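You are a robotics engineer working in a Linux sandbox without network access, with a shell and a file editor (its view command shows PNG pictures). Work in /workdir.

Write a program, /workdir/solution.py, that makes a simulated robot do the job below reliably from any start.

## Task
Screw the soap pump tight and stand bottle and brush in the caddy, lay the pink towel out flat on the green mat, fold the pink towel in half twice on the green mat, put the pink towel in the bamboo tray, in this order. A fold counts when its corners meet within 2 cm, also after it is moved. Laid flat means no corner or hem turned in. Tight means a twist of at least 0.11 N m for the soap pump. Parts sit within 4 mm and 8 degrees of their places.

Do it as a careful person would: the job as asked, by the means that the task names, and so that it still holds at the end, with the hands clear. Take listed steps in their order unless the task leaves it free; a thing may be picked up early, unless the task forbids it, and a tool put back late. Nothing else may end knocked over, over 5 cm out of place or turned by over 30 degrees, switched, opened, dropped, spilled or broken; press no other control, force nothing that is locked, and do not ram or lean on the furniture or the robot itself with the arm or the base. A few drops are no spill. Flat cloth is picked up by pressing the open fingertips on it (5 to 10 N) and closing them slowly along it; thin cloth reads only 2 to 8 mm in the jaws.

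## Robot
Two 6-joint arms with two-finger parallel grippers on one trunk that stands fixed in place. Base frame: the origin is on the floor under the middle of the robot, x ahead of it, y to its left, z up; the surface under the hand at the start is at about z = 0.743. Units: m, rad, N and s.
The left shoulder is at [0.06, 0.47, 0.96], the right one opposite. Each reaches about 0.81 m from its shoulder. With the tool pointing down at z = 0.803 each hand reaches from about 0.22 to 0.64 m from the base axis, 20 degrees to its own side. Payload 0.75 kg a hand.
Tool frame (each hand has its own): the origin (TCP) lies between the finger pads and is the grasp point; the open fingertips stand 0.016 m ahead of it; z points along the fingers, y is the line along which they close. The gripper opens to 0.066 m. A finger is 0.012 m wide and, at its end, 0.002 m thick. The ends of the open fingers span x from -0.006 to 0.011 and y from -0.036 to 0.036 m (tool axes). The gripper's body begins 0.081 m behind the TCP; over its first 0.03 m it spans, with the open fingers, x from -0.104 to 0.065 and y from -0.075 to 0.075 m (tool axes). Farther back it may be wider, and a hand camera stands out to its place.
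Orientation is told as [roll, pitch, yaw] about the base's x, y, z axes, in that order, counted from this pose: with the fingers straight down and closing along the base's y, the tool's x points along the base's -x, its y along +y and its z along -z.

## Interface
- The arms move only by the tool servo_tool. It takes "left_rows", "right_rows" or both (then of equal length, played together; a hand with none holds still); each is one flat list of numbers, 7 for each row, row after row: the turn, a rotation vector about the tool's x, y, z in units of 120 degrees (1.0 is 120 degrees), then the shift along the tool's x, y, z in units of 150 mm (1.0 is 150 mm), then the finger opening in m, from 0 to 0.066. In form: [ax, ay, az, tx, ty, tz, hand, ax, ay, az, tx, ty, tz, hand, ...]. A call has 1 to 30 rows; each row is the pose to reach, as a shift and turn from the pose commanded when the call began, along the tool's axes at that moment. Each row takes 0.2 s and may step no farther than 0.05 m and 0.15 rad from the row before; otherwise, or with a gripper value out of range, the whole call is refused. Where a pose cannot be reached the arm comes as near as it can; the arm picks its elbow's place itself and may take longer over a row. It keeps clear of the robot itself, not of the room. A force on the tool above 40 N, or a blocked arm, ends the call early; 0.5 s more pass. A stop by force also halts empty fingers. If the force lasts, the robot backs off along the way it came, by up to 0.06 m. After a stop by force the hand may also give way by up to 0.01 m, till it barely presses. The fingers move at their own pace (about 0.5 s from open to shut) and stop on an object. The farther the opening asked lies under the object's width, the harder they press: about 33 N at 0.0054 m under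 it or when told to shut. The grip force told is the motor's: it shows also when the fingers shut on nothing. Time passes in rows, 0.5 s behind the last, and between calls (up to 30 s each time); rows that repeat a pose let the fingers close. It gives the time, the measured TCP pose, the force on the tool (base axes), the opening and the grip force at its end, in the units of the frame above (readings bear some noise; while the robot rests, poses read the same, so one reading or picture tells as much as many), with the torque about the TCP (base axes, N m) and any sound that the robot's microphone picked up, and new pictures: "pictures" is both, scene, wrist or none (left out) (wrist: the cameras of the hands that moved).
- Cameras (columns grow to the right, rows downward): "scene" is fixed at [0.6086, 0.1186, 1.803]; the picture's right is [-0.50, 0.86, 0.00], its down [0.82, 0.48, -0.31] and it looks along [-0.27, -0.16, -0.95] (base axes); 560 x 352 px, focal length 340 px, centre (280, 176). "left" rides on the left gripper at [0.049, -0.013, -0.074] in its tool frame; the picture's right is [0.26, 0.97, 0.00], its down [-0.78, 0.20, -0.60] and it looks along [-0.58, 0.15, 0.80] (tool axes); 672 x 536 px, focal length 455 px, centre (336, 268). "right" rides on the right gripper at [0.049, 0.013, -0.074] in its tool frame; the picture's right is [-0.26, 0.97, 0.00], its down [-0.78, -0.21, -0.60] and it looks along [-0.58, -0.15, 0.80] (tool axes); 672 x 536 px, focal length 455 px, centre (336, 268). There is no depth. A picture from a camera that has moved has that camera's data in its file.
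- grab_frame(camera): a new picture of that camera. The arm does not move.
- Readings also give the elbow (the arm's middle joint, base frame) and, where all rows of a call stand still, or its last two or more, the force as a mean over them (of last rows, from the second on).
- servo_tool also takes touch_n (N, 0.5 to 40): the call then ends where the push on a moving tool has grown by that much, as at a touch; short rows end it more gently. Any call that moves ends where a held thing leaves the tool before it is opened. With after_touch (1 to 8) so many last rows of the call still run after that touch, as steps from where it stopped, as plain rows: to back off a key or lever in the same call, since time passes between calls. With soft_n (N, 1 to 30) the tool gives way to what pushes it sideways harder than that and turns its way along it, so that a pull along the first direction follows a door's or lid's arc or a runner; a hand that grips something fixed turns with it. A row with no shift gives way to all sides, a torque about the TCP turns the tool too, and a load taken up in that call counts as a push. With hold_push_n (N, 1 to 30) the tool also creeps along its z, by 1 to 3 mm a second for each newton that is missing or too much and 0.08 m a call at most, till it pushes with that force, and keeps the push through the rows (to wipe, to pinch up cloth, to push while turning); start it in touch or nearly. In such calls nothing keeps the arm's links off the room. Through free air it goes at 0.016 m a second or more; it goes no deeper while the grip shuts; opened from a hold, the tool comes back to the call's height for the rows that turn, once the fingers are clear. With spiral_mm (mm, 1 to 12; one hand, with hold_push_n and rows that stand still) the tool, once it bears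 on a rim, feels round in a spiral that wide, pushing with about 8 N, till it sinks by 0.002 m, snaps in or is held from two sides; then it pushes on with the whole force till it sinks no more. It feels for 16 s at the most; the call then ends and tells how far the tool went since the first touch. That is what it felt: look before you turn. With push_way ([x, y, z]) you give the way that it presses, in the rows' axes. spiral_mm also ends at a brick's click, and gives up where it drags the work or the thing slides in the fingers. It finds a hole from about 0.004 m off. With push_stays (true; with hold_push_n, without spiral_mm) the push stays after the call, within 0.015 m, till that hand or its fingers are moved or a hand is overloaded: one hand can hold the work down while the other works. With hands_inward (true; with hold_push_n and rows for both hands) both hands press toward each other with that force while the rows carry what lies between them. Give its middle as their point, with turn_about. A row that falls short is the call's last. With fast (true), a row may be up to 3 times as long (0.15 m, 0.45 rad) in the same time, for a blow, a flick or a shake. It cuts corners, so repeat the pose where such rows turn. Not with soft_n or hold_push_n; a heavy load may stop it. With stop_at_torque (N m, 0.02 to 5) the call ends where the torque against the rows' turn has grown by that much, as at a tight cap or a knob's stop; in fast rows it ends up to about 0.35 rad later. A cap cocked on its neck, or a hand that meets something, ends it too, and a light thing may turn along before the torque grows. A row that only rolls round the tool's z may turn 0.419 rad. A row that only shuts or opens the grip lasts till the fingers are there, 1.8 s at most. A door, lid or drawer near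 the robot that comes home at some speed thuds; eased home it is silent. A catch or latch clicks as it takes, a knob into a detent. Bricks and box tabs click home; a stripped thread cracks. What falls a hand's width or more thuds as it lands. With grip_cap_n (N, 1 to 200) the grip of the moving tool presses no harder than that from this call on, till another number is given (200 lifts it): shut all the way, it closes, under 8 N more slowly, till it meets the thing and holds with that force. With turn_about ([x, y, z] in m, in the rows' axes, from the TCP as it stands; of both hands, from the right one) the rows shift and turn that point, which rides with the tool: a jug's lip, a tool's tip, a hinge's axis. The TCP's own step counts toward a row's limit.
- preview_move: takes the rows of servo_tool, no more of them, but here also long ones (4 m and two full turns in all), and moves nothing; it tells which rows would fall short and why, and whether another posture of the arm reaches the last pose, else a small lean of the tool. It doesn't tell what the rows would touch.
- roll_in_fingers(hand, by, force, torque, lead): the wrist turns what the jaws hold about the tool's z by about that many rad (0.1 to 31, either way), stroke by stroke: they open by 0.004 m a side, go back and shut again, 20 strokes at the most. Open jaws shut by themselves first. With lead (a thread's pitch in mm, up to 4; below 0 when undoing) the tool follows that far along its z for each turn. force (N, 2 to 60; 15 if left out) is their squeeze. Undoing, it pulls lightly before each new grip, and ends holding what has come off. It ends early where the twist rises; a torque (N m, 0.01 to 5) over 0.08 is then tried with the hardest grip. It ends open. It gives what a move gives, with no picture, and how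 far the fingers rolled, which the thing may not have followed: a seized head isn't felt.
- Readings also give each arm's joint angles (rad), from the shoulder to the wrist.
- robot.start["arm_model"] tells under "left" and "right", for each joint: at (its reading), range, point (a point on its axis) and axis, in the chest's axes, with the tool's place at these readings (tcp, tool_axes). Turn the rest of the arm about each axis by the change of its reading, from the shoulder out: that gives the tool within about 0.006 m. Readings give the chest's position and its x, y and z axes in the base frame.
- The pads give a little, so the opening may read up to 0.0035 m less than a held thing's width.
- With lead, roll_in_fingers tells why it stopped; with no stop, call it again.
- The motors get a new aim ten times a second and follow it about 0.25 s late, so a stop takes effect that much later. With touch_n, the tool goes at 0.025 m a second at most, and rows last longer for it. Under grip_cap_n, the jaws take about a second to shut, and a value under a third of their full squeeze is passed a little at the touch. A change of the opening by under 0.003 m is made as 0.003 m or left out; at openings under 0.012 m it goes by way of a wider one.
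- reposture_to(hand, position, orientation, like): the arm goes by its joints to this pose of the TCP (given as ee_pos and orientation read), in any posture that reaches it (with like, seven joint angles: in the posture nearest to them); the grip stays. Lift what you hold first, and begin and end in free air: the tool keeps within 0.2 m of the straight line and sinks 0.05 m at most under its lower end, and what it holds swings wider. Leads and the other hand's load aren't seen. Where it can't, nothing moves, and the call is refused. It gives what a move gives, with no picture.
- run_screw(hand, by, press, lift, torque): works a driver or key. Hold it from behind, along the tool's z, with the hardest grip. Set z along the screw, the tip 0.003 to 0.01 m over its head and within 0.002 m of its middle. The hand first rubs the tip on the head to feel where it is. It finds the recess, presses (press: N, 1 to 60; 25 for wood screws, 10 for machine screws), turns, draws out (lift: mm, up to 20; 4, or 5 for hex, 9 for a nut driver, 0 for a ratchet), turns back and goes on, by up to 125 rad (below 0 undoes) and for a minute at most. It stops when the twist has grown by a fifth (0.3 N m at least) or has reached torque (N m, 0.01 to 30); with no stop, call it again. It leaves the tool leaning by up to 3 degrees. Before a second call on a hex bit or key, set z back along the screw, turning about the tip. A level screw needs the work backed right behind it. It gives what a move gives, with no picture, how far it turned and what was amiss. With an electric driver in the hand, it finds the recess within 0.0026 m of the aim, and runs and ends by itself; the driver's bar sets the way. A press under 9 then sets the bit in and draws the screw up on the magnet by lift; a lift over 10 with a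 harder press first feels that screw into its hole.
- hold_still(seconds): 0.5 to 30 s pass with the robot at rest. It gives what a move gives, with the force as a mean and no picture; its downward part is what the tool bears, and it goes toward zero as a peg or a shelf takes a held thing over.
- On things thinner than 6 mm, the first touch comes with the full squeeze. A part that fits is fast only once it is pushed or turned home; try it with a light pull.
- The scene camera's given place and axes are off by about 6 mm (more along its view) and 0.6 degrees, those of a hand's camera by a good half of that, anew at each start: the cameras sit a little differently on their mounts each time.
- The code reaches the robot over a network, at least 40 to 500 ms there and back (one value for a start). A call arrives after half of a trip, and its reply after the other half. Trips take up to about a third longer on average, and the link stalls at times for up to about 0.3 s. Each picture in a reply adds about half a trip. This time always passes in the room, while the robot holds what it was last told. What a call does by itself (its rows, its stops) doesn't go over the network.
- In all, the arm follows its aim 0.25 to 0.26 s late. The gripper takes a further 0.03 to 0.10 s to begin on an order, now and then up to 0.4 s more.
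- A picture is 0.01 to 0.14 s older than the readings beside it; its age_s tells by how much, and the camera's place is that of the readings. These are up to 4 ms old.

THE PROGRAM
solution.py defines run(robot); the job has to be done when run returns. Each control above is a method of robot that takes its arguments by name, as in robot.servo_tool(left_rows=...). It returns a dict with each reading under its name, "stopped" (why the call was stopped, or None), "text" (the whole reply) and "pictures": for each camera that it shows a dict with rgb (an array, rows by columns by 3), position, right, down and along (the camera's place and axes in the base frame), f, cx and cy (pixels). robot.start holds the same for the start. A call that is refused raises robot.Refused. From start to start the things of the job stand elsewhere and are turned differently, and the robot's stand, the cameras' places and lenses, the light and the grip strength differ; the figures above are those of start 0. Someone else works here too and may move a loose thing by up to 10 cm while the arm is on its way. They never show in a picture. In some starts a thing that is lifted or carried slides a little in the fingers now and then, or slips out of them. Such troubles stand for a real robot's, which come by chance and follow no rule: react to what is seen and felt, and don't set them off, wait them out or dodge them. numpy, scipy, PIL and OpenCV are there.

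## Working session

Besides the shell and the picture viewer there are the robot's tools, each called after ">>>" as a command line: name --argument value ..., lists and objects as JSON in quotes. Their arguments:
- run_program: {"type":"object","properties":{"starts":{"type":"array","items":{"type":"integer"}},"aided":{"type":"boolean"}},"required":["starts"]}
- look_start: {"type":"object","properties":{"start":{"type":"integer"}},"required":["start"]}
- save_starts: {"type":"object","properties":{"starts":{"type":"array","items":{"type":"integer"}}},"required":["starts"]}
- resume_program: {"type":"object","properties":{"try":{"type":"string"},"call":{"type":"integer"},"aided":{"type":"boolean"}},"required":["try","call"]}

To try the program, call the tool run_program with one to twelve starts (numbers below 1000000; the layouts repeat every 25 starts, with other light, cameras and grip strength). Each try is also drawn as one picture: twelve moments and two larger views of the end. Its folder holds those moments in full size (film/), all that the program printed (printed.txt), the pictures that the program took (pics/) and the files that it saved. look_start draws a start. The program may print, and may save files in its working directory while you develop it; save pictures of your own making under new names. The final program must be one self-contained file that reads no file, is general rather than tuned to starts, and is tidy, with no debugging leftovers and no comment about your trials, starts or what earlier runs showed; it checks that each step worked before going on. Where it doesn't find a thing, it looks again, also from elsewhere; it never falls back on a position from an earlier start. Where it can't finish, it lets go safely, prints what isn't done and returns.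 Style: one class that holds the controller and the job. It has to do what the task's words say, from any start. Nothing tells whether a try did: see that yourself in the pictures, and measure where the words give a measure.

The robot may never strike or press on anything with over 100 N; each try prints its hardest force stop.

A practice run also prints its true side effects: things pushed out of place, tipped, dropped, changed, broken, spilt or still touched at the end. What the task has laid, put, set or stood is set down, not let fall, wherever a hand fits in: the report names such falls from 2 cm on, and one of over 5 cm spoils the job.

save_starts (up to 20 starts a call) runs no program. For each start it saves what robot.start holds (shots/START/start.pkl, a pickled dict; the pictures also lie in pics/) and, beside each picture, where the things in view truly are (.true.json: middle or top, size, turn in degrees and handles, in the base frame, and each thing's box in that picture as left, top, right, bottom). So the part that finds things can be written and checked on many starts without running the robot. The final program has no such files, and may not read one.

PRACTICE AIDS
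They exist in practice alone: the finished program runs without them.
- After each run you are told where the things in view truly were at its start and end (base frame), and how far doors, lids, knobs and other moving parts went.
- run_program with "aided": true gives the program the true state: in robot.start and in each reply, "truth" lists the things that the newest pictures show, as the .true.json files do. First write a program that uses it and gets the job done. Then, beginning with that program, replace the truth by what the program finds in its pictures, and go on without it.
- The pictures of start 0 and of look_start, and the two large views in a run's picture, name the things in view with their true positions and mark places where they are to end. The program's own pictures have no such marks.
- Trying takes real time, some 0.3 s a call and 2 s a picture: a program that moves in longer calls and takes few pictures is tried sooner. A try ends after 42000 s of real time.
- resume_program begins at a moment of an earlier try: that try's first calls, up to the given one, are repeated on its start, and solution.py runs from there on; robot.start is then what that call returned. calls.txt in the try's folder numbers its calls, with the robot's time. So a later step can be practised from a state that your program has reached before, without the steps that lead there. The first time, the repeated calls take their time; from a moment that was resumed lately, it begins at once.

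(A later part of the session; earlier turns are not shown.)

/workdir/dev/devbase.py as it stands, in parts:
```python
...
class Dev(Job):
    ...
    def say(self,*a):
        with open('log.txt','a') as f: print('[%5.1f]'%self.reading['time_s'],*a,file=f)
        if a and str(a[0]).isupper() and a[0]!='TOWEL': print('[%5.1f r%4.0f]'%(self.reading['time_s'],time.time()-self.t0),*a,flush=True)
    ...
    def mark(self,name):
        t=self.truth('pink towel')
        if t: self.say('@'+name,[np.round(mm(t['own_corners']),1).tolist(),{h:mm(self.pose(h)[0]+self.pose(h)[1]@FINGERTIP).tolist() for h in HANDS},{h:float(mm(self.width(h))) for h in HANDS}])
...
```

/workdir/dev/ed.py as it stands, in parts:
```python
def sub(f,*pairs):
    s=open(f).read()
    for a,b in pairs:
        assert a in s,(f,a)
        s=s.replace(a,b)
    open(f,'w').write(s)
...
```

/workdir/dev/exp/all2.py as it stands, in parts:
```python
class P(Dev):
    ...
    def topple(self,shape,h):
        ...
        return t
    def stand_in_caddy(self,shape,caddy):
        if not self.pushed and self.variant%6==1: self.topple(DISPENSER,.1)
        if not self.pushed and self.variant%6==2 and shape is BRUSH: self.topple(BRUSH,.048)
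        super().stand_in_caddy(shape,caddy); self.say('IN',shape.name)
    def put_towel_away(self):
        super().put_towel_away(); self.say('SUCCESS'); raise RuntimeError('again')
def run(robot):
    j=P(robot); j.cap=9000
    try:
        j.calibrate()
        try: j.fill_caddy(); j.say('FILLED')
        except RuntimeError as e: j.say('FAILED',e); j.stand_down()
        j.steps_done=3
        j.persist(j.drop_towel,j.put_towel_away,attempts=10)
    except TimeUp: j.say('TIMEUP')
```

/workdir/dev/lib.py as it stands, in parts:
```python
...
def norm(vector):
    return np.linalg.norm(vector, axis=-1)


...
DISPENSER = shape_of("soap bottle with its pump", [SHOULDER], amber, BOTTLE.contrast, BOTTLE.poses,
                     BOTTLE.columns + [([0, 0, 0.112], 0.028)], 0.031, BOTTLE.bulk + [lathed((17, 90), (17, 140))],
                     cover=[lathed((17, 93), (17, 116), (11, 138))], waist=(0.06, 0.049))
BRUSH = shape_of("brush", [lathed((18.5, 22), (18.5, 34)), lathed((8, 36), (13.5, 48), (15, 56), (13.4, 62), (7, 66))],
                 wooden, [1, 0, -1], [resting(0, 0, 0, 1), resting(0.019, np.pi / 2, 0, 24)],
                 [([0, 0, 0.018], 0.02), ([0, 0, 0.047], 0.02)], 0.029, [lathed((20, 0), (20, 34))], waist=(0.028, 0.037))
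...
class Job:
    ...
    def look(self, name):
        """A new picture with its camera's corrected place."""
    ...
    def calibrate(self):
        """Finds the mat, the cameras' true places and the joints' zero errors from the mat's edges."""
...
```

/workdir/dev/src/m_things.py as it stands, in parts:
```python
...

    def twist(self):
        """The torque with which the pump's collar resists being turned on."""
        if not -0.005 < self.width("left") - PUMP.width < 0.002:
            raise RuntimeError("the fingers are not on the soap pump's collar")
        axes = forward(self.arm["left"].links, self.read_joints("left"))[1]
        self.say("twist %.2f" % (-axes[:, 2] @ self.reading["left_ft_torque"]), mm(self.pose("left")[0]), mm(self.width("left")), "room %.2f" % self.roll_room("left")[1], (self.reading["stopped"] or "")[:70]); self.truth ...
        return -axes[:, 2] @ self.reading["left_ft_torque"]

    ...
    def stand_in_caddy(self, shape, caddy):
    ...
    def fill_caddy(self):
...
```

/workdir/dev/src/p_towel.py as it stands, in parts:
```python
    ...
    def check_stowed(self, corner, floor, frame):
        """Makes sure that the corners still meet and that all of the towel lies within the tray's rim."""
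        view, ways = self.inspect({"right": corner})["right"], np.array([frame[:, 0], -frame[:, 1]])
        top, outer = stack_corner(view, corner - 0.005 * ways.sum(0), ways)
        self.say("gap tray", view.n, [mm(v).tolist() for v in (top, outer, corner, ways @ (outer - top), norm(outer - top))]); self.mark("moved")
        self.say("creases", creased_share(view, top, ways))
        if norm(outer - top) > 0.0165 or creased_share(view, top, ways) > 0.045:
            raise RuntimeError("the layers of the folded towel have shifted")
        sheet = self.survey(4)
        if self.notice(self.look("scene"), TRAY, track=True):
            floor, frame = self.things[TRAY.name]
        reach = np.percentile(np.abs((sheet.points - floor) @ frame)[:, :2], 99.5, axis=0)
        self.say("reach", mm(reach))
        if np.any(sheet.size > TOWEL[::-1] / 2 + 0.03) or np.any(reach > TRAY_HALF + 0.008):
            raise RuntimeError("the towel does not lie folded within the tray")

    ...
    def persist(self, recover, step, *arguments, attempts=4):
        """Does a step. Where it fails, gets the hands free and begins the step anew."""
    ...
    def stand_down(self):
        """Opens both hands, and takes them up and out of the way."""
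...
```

```bash
cd /workdir/dev; python3 - <<'E'
from ed import *
sub('src/p_towel.py',('TOWEL[::-1] / 2 + 0.03)','TOWEL[::-1] / 2 + 0.035)'))
E
python3 - <<'E'
s=open('/workdir/dev/exp/all2.py').read()
a=s.index('    def twist(self)'); 
s=s[:a]+'''    def stand_in_caddy(self,shape,caddy):
        if not self.pushed and self.variant%12==1: self.topple(DISPENSER,.1)
        if not self.pushed and self.variant%12==2 and shape is BRUSH: self.topple(BRUSH,.048)
        super().stand_in_caddy(shape,caddy); self.say('IN',shape.name)
    def shut(self,hands,rows):
        if self.steps_done==5: self.mark('slid'); self.look('right')
        super().shut(hands,rows)
    def inspect_fold(self,*a):
        self.found=super().inspect_fold(*a); return self.found
    def fold_across(self,*a):
        try: return super().fold_across(*a)
        except RuntimeError as e:
            C=np.array(self.truths['pink towel']['own_corners'])
            if 'mm apart' in str(e) and norm(C[:,None,:2]-C[:,:2]).max()<.024: self.say('WOULDFAIL',e); return self.found['right'].outer
            raise
    def put_towel_away(self):
        self.depth=[.034,.041][(self.variant+self.cycle)%2]; self.say('DEPTH',self.depth)
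        super().put_towel_away(); self.say('SUCCESS'); self.steps_done=3; raise RuntimeError('again')
def run(robot):
    j=P(robot); j.cap=7000
    try:
        j.calibrate()
        try: j.fill_caddy(); j.say('FILLED')
        except RuntimeError as e: j.say('FAILED',e); j.stand_down()
        j.steps_done=3
        j.persist(j.drop_towel,j.put_towel_away,attempts=10)
    except TimeUp: j.say('TIMEUP')
    except RuntimeError as e: j.say('GAVEUP',e)
'''
open('/workdir/dev/exp/all3.py','w').write(s)
E
./build.sh all3; python3 /tmp/t2.py 99 | tail -4; python3 /tmp/t3.py 99 2>&1 | tail -2; cp -r src /tmp/src_030; cat src/m_things.py
```

```text
built all3 Fri Jan 1 09:54:13 UTC 2027
21 ok t=209 cpu 0.8 ['ttle 0/0', 'pump 0/-59', 'pump 38/0', 'pump 0/76', 'pump 0/11', 'rush 7/-50'] maxstep 3.14
22 ok t=212 cpu 0.3 ['ttle 0/0', 'pump 0/9', 'pump 38/0', 'pump 0/76', 'pump 0/15', 'rush 7/0'] maxstep 3.14
23 ok t=225 cpu 0.9 ['ttle 0/0', 'pump 0/127', 'pump 38/0', 'pump 0/76', 'pump 0/16', 'rush 11/-126'] maxstep 3.14
24 ok t=218 cpu 0.3 ['ttle 0/0', 'pump 7/-169', 'pump 38/0', 'pump 0/76', 'pump 0/20', 'rush 7/0'] maxstep 3.14
10 141 maxstep [np.float64(0.25), np.float64(0.21)]
11 141 maxstep [np.float64(0.25), np.float64(0.21)]

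    # ------------------------------------------------------------ finding the small things

    def drawn(self, view, *shapes):
        """The part of a picture that these things cover, with a margin."""
        parts = [placed(self.things[shape.name], part) for shape in shapes if shape.name in self.things
                 for part in shape.parts + shape.bulk]
        return cv2.dilate(silhouette(view, parts).view(np.uint8), np.ones((7, 7), np.uint8)) > 0

    def notice(self, view, shape, track=False):
        """Notes where a thing rests, if a picture shows it. Tracking, its last pose is tried first."""
        last, pose, quality = self.things.get(shape.name), None, 0
        hidden = self.drawn(view, *[CADDY] * (shape is PUMP))
        if track:
            pose, quality = fit_outline(view, shape, last, CLOSE_BY, hidden)
            pose = at_height(pose[0], last[0][2]), pose[1]
        if quality < (0.4 if track and not stands(last) and shape is not PUMP else 0.75):
            pose = find(view, shape, self.mat, hidden, self.retrying)
            if pose is not None and shape in (PUMP, DISPENSER) and stands(pose) and view.name != "scene":
                pose = pose[0], facing_nozzle(view, pose[0] + (shape is DISPENSER) * SCREWED)
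        if pose is not None:
            self.things[shape.name] = pose
        self.seen(shape, pose, quality)
        return pose is not None

    def middle(self, shape):
        return placed(self.things[shape.name], shape.middle)

    def locate(self, shape):
        """Looks for a thing where it was last, then with the scene camera, then all over the table."""
        def close_look(spot):
            distance = norm((spot - self.arm["left"].links.shoulder)[:2])
            return self.notice(self.watch("left", spot, 0.3, np.clip(2 * distance - 0.45, 0, 0.4)), shape, shape is FILLED)

        if shape.name in self.things and close_look(self.middle(shape)):
            return
        self.park("left")
        if self.notice(self.look("scene"), shape) and close_look(self.middle(shape)):
            return
        for x, y in ((0.3, 0.4), (0.47, 0.4), (0.64, 0.4), (0.64, 0.22), (0.47, 0.22), (0.3, 0.22), (0.3, 0.03), (0.47, 0.03)):
            if close_look(np.array([x, y, TABLE_Z + 0.03])) and close_look(self.middle(shape)):
                return
        raise RuntimeError(f"the {shape.name} was not found")

    # ------------------------------------------------------------ taking, carrying and setting down

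    def columns(self, but):
        """Upright cylinders (x, y, top, radius) that hold the small things, except one."""
        return np.array([[*placed(pose, np.array(middle)) + radius * UP, radius] for name, pose in self.things.items()
                         if SHAPES[name] is not but for middle, radius in SHAPES[name].columns]).reshape(-1, 4)

    def has_room(self, position, axes, opening, shape, margin, hand="left"):
        """Whether a hand can come to a pose from above without touching anything but a thing."""
        if (not all(self.within_reach(hand, position + rise * UP, axes) for rise in (0, 0.035))
                or abs(self.solve(hand, position, axes)[4]) < 0.15
                or any(alike((position, axes), pose, 0.08, 0.2) for pose in self.arm[hand].refused)):
            return False
        points, columns = placed((position, axes), gripper_points(opening)), self.columns(shape)
        beside = norm(points[:, None, :2] - columns[:, :2]) - columns[:, 3]
        platform = np.maximum(points[:, 0] - PLATFORM_X, points[:, 2] - PLATFORM_Z)
        own_base = norm((points - self.arm[hand].links.shoulder)[:, :2]) - BASE_RADIUS
        return (np.all(np.maximum(beside, 2 * (points[:, 2:] - columns[:, 2])) > margin)
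                and platform.min() > 0.012 + margin / 2 and own_base.min() > margin
                and points[:, 2].min() > ground_height(self.mat, position) + 0.001)

    def upright_grips(self, shape, feet, grip, opening):
        """Tool poses with one common lean that hold a round thing standing at each of several places."""
        for margin in (0.014, 0.007, 0.0):
            for lean in np.radians(sorted(range(-32, 53, 4), key=lambda lean: abs(lean - 1))):
                poses = []
                for foot in feet:
                    frames = (tool_axes(self.outward("left", foot) + spin, lean)
                              for spin in np.radians(sorted(range(-135, 136, 15), key=abs)))
                    options = ((foot + grip[0] * UP - axes @ [PAD_X, 0, grip[1]], axes) for axes in frames)
                    poses.append(next((pose for pose in options if self.has_room(*pose, opening, shape, margin)), None))
                if all(poses):
                    return poses
        raise RuntimeError(f"there is no room to hold the {shape.name}")

    def collar_grip(self, shape, pose, height):
        """A tool pose over the pump's collar, with the nozzle between the fingers."""
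        out = self.outward("left", pose[0])
        for _, axes in leanings(out + wrap(heading(pose[1][:, 0]) - out, np.pi), out, 30):
            if stands(pose) and self.has_room(pose[0] + height * UP, axes, 0.055, shape, 0.002):
                return pose[0] + height * UP, axes
        raise RuntimeError(f"there is no room to hold the {shape.name}")

    def waist_grip(self, shape, pose):
        """A tool pose that holds a lying thing across its waist."""
        waist, along = placed(pose, shape.waist[0] * UP), heading(pose[1][:, 2])
        options = sorted(((cost + 1.5 * abs(off), axes)
                          for off in ((0, -15, 15, -30, 30, -75, 75) if shape is PUMP else (0, -12, 12))
                          for cost, axes in leanings(along + np.radians(off), self.outward("left", waist), 45)),
                         key=lambda option: option[0])
        for margin in (0.008, 0.0):
            for _, axes in options:
                for rise in np.arange(0, 0.26 * shape.waist[1], 0.003):
                    position = waist + rise * UP - axes @ [PAD_X, 0, 0.007]
                    if not stands(pose) and self.has_room(position, axes, shape.waist[1] + 0.017, shape, margin):
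                        return position, axes
        raise RuntimeError(f"there is no room to hold the {shape.name}")

    def take(self, shape, plan, opening, force, hover):
        """Grips a thing with the left hand as a plan for its pose says, following it if it is moved meanwhile."""
        for _ in range(5):
            first = self.things[shape.name]
            spot, frame = plan(first)
            self.travel("left", self.pulled_in("left", spot - hover * frame[:, 2] + 0.012 * frame[:, 0], frame), frame, opening)
            for _ in range(2):
                if not self.notice(self.look("left"), shape, track=True):
                    self.locate(shape)
                    break
                if not alike(first, self.things[shape.name], 0.007, 0.25):
                    break
                swing = about_z(heading((self.things[shape.name][1] @ first[1].T)[:, 0]))
                position, axes = self.middle(shape) + swing @ (spot - placed(first, shape.middle)), swing @ frame
                self.move("left", position - 0.8 * hover * axes[:, 2], axes)
            else:
                return self.close_on(shape, position, axes, force)
        raise RuntimeError(f"the {shape.name} could not be approached")

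    def close_on(self, shape, position, axes, force):
        """The last stretch of a grip, corrected by a look between the fingers."""
        expected = self.things[shape.name]
        stopped = self.move("left", position, axes, step=0.012)
        pose, quality = fit_outline(self.look("left"), shape, expected, CLOSE_BY, reach=0.005)
        self.seen(shape, pose, quality)
        if stopped or (quality < 0.4 and stands(expected)):
            raise RuntimeError(f"the {shape.name} is not between the fingers")
        if quality < 0.4:
            pose = expected
        shift = placed(pose, shape.middle) - placed(expected, shape.middle)
        self.move("left", position + np.clip(shift, [-0.01, -0.01, 0], 0.01))
        self.settle("left", 0.0012, 0.002, 4)
        origin, frame = in_frame(self.pose("left"), pose)
        width = self.set_fingers("left", 0.0, 7, grip_cap_n=force)
        self.say("grip", shape.name, mm(width), mm(origin))
        if abs(width - (shape.width if stands(pose) else shape.waist[1])) > 0.005:
            raise RuntimeError(f"the {shape.name} could not be gripped")
        self.held = origin - np.array([0, origin[1] - frame[1, 2] * (origin @ frame[:, 2]), 0]), frame
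        self.cargo, self.things[shape.name] = shape, pose

    def foot(self):
        return placed(self.pose("left"), self.held[0])

    def check_hold(self):
        shape = self.cargo
        self.things[shape.name] = compose(self.pose("left"), self.held)
        if self.width("left") < shape.width - 0.008:
            self.cargo = None
            raise RuntimeError(f"the {shape.name} slipped from the fingers")

    def turned_like(self, axes):
        """The left tool's axes, turned about the vertical to face the way these do."""
        first = self.goal("left")[1]
        return about_z(heading((axes @ first.T)[:, 0])) @ first

    def carry(self, position, axes):
        """Carries the held thing to above a tool pose, by the way on which it can stay lowest."""
        shape, (start, first) = self.cargo, self.goal("left")
        columns, swing = self.columns(shape), heading((axes @ first.T)[:, 0])
        spin = self.spin("left") + swing - wrap(self.outward("left", position) - self.outward("left", start))
        swing += wrap(spin) - spin
        body = placed(compose((start, first), self.held), np.vstack(shape.parts + shape.bulk))
        under, radius = start[2] - body[:, 2].min(), norm((body - self.foot())[:, :2]).max()
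        shares = np.linspace(0, 1, 2 + int(max(norm(position - start) / 0.022, abs(swing) / 0.12)))
        frames = [about_z(share * swing) @ first for share in shares]
        aside = np.cross(unit(at_height(position - start, 0)), UP)
        options = []
        for bow in np.linspace(-0.16, 0.16, 9):
            points = start + shares[:, None] * (position - start) + bow * np.sin(np.pi * shares)[:, None] * aside
            feet = points + [frame @ self.held[0] for frame in frames]
            near = norm(feet[:, None, :2] - columns[:, :2]) < columns[:, 3] + radius + 0.02
            floor = np.where(near, columns[:, 2], MAT_Z).max(1, initial=MAT_Z) + 0.015 + under
            floor[-1] = max(floor[-1], position[2])
            points[:, 2] = (floor - 0.02 * np.maximum(np.abs(np.subtract.outer(*[np.arange(len(floor))] * 2)) - 1, 0)).max(1)
            fine = all(self.has_room(point, frame, shape.width, shape, 0.004) for point, frame in zip(points[1:-1], frames[1:-1]))
            options.append((points[:, 2].mean() + 0.05 * abs(bow) + (not fine), points))
        cost, points = min(options, key=lambda option: option[0])
        if cost > 1.5:
            points = options[4][1]
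            points[:, 2] = np.maximum(points[:, 2], columns[:, 2].max() + 0.015 + under)
        path = []
        for point, frame in zip(points, frames):
            path += self.line("left", self.pulled_in("left", point, frame), frame, 0.033, path[-1] if path else None)
        stopped = self.follow({"left": path})
        self.check_hold()
        if stopped:
            raise RuntimeError(f"the way of the {shape.name} was blocked")

    def put_down(self, foot, axes=None):
        """Carries the held thing's foot to a spot of the mat and sets it down there."""
        here, first = self.goal("left")
        if axes is None:
            swing = self.outward("left", foot) - self.outward("left", here) - self.spin("left")
            frames = [about_z(swing + extra) @ first for extra in np.radians(sorted(range(-135, 136, 15), key=abs))]
            axes = next((frame for frame in frames
                         if self.has_room(foot - frame @ self.held[0], frame, OPEN, self.cargo, 0.005)), frames[0])
        self.carry(foot - axes @ self.held[0], axes)
        self.set_down(foot - axes @ self.held[0])

    def set_down(self, position):
        """Lowers what the left hand holds until it rests, and lets go."""
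        shape = self.cargo
        self.move("left", position + 0.008 * UP, step=0.01)
        self.settle("left", 0.003, 0.002, 2)
        self.check_hold()
        self.move("left", position - 0.001 * UP, step=0.003, free=False)
        self.things[shape.name] = compose((position, self.goal("left")[1]), self.held)
        self.let_go()

    def let_go(self):
        """Opens the left hand and draws it back from what stands between its fingers."""
        self.cargo = None
        self.set_fingers("left", min(OPEN, max(self.arm["left"].opening, self.width("left") + 0.022)), 4)
        here, axes = self.goal("left")
        if here[2] < SAFE_Z:
            self.move("left", self.pulled_in("left", here - 0.07 * axes[:, 2], axes), step=0.02)

    def recover(self):
        """After a step has failed: sets down what is held, and gets both hands clear."""
        if self.cargo:
            upright = stands(self.things[self.cargo.name])
            self.resync("left")
            with suppress(RuntimeError):
                self.put_down(standing_spot(self.cargo) if upright else LYING_SPOT + lying_height(self.cargo) * UP)
        self.let_go()
        if self.goal("right")[0][2] < SAFE_Z:
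            self.release_bottle()

    # ------------------------------------------------------------ fitting one thing into another

    def sight(self, base, mouth):
        """Measures the held thing and another in one picture. Returns the offset from its foot to a spot of the other."""
        shape, view = self.cargo, self.look("left")
        self.check_hold()
        pose, quality = fit_outline(view, shape, self.things[shape.name], IN_HAND, reach=0.005)
        self.seen(shape, pose, quality, self.things[shape.name])
        if quality > 0.6:
            self.things[shape.name], self.held = pose, in_frame(self.pose("left"), pose)
        hidden = self.drawn(view, *(other for other in SHAPES.values() if other not in (base, CADDY)))
        origin, axes = self.things[base.name]
        origin = at_height(origin, max(origin[2], ground_height(self.mat, origin) - 0.0007))
        pose, quality = fit_outline(view, base, (origin, axes), CLOSE_BY * [1, 1, 0.5, 1, 1, 0.3], hidden)
        self.seen(base, pose, quality, self.things[base.name])
        if quality > 0.3:
            self.things[base.name] = pose
        elif base is FILLED:
            quality = fit_outline(view, DISPENSER, self.in_hole(DISPENSER, base), CLOSE_BY / 2, self.drawn(view, shape), 0.004)[1] / 2
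        return placed(self.things[base.name], mouth) - self.foot(), quality

    def press_down(self, distance):
        """Lowers the left hand in short steps straight over its spot, until it has gone so far or bears on something."""
        spot = self.goal("left")[0]
        aim = spot.copy()
        for height in np.arange(0.004, distance + 0.008, 0.004):
            aim[2] = spot[2] - height
            stopped = self.move("left", aim, step=0.0021, free=False)
            drift = self.pose("left")[0] - at_height(spot, aim[2])
            if stopped or drift[2] > 0.006:
                return
            aim -= np.clip(0.5 * drift, -0.0008, 0.0008)

    def seat(self, base, mouth, axes, depth, play, aside=0.0):
        """Brings the held thing's foot over an opening of another thing and lowers it in by a depth."""
        def aim(offset):
            frame = self.goal("left")[1]
            frame = turn(turn_between((frame @ self.held[1])[:, 2], UP)) @ frame
            return placed(self.things[base.name], mouth) + offset - frame @ self.held[0], frame

        axes = self.turned_like(axes)
        self.carry(placed(self.things[base.name], mouth) + 0.025 * UP + aside * axes[:, 0] - axes @ self.held[0], axes)
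        self.set_fingers("left", 0.0, 4)
        if self.sight(base, mouth)[1] < 0.3:
            raise RuntimeError(f"the {base.name} is not where it was")
        for nudge in ([0, 0, 0], [0, 0, 0], [1, 0, 0], [-1, 0, 0], [0, 1, 0], [0, -1, 0]):
            self.move("left", *aim(0.014 * UP), step=0.02)
            self.sight(base, mouth)
            self.move("left", *aim(0.005 * UP + play * axes @ nudge), step=0.005)
            self.settle("left", 0.0006, 0.003, 6)
            self.say("settled", mm(self.pose("left")[0] - self.goal("left")[0])); self.truth_line(self.cargo, base)
            self.press_down(depth + 0.005)
            sunk = self.sight(base, mouth)[0]
            self.say("sunk", mm(sunk)); self.truth_line(self.cargo, base)
            if sunk[2] > 0.3 * depth:
                return
        raise RuntimeError(f"the {self.cargo.name} does not go into its place")

    # ------------------------------------------------------------ the pump, the bottle and the brush

    def fetch_bottle(self):
        """Stands the bottle on the mat, where both hands reach it."""
        def grips(pose):
            return self.upright_grips(BOTTLE, [pose[0], BOTTLE_SPOT], (0.06, 0.0), OPEN)

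        self.take(BOTTLE, lambda pose: grips(pose)[0], OPEN, 25, 0.085)
        self.put_down(BOTTLE_SPOT)

    def lay_outward(self, shape):
        """Moves a lying thing to the mat, with its top pointing away from the left shoulder as far as the wrist can turn it."""
        self.take(shape, lambda pose: self.waist_grip(shape, pose), shape.waist[1] + 0.017, 15 if shape is PUMP else 25, 0.07)
        facing = heading(-self.unleaned("left")[:, 0])
        spin = np.clip(wrap(facing - heading(self.things[shape.name][1][:, 2])), -2.5, 2.5)
        axes = about_z(self.outward("left", LYING_SPOT) + spin - facing) @ self.goal("left")[1]
        foot = LYING_SPOT - shape.waist[0] * axes @ self.held[1][:, 2]
        self.put_down(at_height(foot, MAT_Z + lying_height(shape)), axes)

    def stand_up(self, shape):
        """Takes a lying thing with the hand leaning back, and swings it upright."""
        pose, spot = self.things[shape.name], standing_spot(shape)
        axes = tool_axes(heading(pose[1][:, 2]), np.radians(-38))
        position = placed(pose, shape.waist[0] * UP) - axes @ [PAD_X, 0, 0.008]
        self.travel("left", position - 1.3 * shape.waist[1] * axes[:, 2], axes, min(shape.waist[1] + 0.019, OPEN))
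        self.close_on(shape, position, axes, 10 if shape is PUMP else 25)
        frame = tool_axes(self.outward("left", spot), np.radians(50))
        body = placed(self.held, np.vstack(shape.parts + shape.bulk))
        end = at_height(spot - frame @ self.held[0], MAT_Z - (body @ frame.T)[:, 2].min())
        path = self.line("left", position + 0.03 * UP)
        self.follow({"left": path + self.line("left", end + 0.025 * UP, frame, start=path[-1])})
        self.set_down(end)

    def set_upright(self, shape):
        """Finds a thing, and stands it on the mat if it lies."""
        for _ in range(5):
            self.locate(shape)
            pose = self.things[shape.name]
            if stands(pose):
                return
            aside = wrap(heading(pose[1][:, 2]) - self.outward("left", LYING_SPOT))
            if abs(aside) < 0.3 and norm((placed(pose, shape.waist[0] * UP) - LYING_SPOT)[:2]) < 0.025:
                self.stand_up(shape)
            else:
                self.lay_outward(shape)
        raise RuntimeError(f"the {shape.name} does not come to stand")

    def hold_bottle(self, shape):
        """The right hand grips the bottle from the side. It looks for it, unless the left hand holds it by its pump."""
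        pose = self.things[shape.name]
        axes = tool_axes(self.outward("right", pose[0]) + 0.35, np.radians(85))
        grip = 0.066 * UP - axes @ [PAD_X, 0, 0.004]
        self.travel("right", pose[0] + grip - 0.08 * axes[:, 2] + 0.005 * UP, axes, OPEN)
        for back in (0.04, 0.0):
            if shape is BOTTLE:
                pose, quality = fit_outline(self.look("right"), shape, pose, CLOSE_BY * [1, 1, 1.5, 3, 3, 1], reach=0.012)
                self.seen(shape, pose, quality, self.things[shape.name])
                if quality < 0.35:
                    raise RuntimeError("the soap bottle is not where it was")
            self.move("right", pose[0] + grip - back * axes[:, 2], step=0.012)
        self.settle("right", tries=3)
        if abs(self.set_fingers("right", 0.0, 7, grip_cap_n=25) - BOTTLE.width) > 0.005:
            raise RuntimeError("the soap bottle could not be held")

    def release_bottle(self):
        self.set_fingers("right", OPEN)
        here, axes = self.goal("right")
        self.move("right", here - 0.08 * axes[:, 2], step=0.02)
        self.move("right", at_height(self.goal("right")[0], SAFE_Z))
        self.park("right")

    def put_on_pump(self):
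        """Brings the bottle and the pump to the mat, and seats the pump on the bottle's neck."""
        self.set_upright(BOTTLE)
        if norm((self.things[BOTTLE.name][0] - BOTTLE_SPOT)[:2]) > 0.02:
            self.fetch_bottle()
        self.set_upright(PUMP)
        self.take(PUMP, lambda pose: self.collar_grip(PUMP, pose, COLLAR_GRIP), 0.055, 30, 0.065)
        self.hold_bottle(BOTTLE)
        yaw = self.outward("left", BOTTLE_SPOT) + 0.5
        self.seat(BOTTLE, NECK - 0.0019 * level(yaw) @ self.things[BOTTLE.name][1], tool_axes(yaw), 0.0065, 0.0012)
        del self.things[PUMP.name]
        self.things[DISPENSER.name] = self.things.pop(BOTTLE.name)

    def take_dispenser(self):
        self.take(DISPENSER, lambda pose: self.collar_grip(DISPENSER, pose, SCREWED[2] + COLLAR_GRIP), 0.055, 30, 0.06)

    def regrip_collar(self, collar, back):
        """Opens the left hand, turns it back by an angle, and takes the collar anew with the fingers upright."""
        self.set_fingers("left", OPEN)
        self.move("left", collar, self.unleaned("left"))
        self.roll("left", -back)
        if not self.arm["left"].sure:
            self.resync("left")
        self.move("left", collar, self.unleaned("left"))
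        self.settle("left", 0.0012, 0.002, 3)
        if abs(self.set_fingers("left", 0.0, 6, grip_cap_n=30) - PUMP.width) > 0.005:
            raise RuntimeError("the soap pump could not be gripped")
        self.move("left", collar - 0.003 * UP, free=False)

    def twist(self):
        """The torque with which the pump's collar resists being turned on."""
        if not -0.005 < self.width("left") - PUMP.width < 0.002:
            raise RuntimeError("the fingers are not on the soap pump's collar")
        axes = forward(self.arm["left"].links, self.read_joints("left"))[1]
        self.say("twist %.2f" % (-axes[:, 2] @ self.reading["left_ft_torque"]), mm(self.pose("left")[0]), mm(self.width("left")), "room %.2f" % self.roll_room("left")[1], (self.reading["stopped"] or "")[:70]); self.truth_line(PUMP, BOTTLE)
        return -axes[:, 2] @ self.reading["left_ft_torque"]

    def tighten(self, collar):
        """Screws the seated pump tight: in long strokes while it runs freely, then in small steps until it resists.

        The hand goes back by half turns, which keep the nozzle between its fingers."""
        if norm(self.goal("left")[1][:2, 2]) > 0.05:
            self.regrip_collar(collar, 0.0)
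        free_steps, last = 0, 0.0
        for _ in range(50):
            if self.roll_room("left")[1] < 0.15 + 0.5 * (free_steps > 0):
                self.regrip_collar(collar, np.pi)
                free_steps = min(free_steps, 0)
            if free_steps > 0:
                stopped = self.roll("left", self.roll_room("left")[1] - 0.6, 0.2, stop_at_torque=0.12)[1]
                free_steps = -3 if stopped else 0
            else:
                self.roll("left", 0.15)
            twist = self.twist()
            if min(twist, last) > TIGHT or (twist > 2 * TIGHT and last > TIGHT / 2):
                return
            free_steps, last = free_steps + (twist < TIGHT / 2), twist
        raise RuntimeError("the soap pump does not get tight")

    def screw_on_pump(self):
        if DISPENSER.name in self.things:
            self.set_upright(DISPENSER)
            self.take_dispenser()
            self.cargo = None
            self.hold_bottle(DISPENSER)
            rim = self.foot() + SCREWED + 0.004 * UP
        else:
            self.put_on_pump()
            self.cargo = None
            rim = self.foot() - 0.002 * UP
        self.state("on")
        self.tighten(rim + COLLAR_GRIP * UP)
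        self.let_go()
        self.release_bottle()

    def in_hole(self, shape, caddy):
        return placed(self.things[caddy.name], HOLES[shape.name] - 0.026 * UP), np.eye(3)

    def stand_in_caddy(self, shape, caddy):
        def grips(pose):
            return self.upright_grips(shape, [pose[0], self.in_hole(shape, caddy)[0] + 0.002 * UP], (0.055, 0.006), 0.05)

        self.locate(caddy)
        self.set_upright(shape)
        if shape is BRUSH:
            self.take(shape, lambda pose: grips(pose)[0], 0.05, 25, 0.06)
            axes = grips(self.things[shape.name])[1][1]
        else:
            self.take_dispenser()
            out = self.outward("left", self.in_hole(shape, caddy)[0])
            axes = tool_axes(out + wrap(heading(self.things[caddy.name][1][:, 1]) - out, np.pi))
        self.seat(caddy, HOLES[shape.name], axes, 0.026, 0.003, 0.03)
        self.let_go()
        place = self.in_hole(shape, caddy)
        pose, quality = fit_outline(self.look("left"), shape, place, CLOSE_BY)
        self.seen(shape, pose, quality, place)
        if quality < 0.5 or norm(pose[0] - place[0]) > 0.012:
            raise RuntimeError(f"the {shape.name} does not stand in the caddy")

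    def fill_caddy(self):
        scene = self.look("scene")
        for shape in (CADDY, BOTTLE, BRUSH, PUMP):
            self.notice(scene, shape)
        self.persist(self.recover, self.screw_on_pump)
        self.steps_done = 1
        self.state("tight")
        self.persist(self.recover, self.stand_in_caddy, DISPENSER, CADDY)
        self.steps_done = 2
        del self.things[DISPENSER.name]
        self.things[FILLED.name] = self.things.pop(CADDY.name)
        self.persist(self.recover, self.stand_in_caddy, BRUSH, FILLED)
        self.rise("left")/workdir/dev/mock.py:27: RuntimeWarning: invalid value encountered in arccos
  P,R=s.goal(h); s.say(h,len(p)-1,'tip',mm(P+R@FINGERTIP),'lean %.0f'%np.degrees(np.arccos(-R[2,2])),'q',p[-1],'maxstep %.2f'%np.abs(np.diff(p,axis=0)).max())
```

```bash
cd /workdir; ls; wc -l solution.py dev/src/*.py; ls runs | tail -5
```

```text
__pycache__
dev
pics
runs
shots
solution.py
start0
  2284 solution.py
   311 dev/src/a_head.py
   279 dev/src/b_things.py
   169 dev/src/c_cloth.py
   335 dev/src/j_motion.py
   471 dev/src/m_things.py
   544 dev/src/p_towel.py
     4 dev/src/z_run.py
  4397 total
029_start407
029_start408
029_start409
029_start410
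029_start411
```

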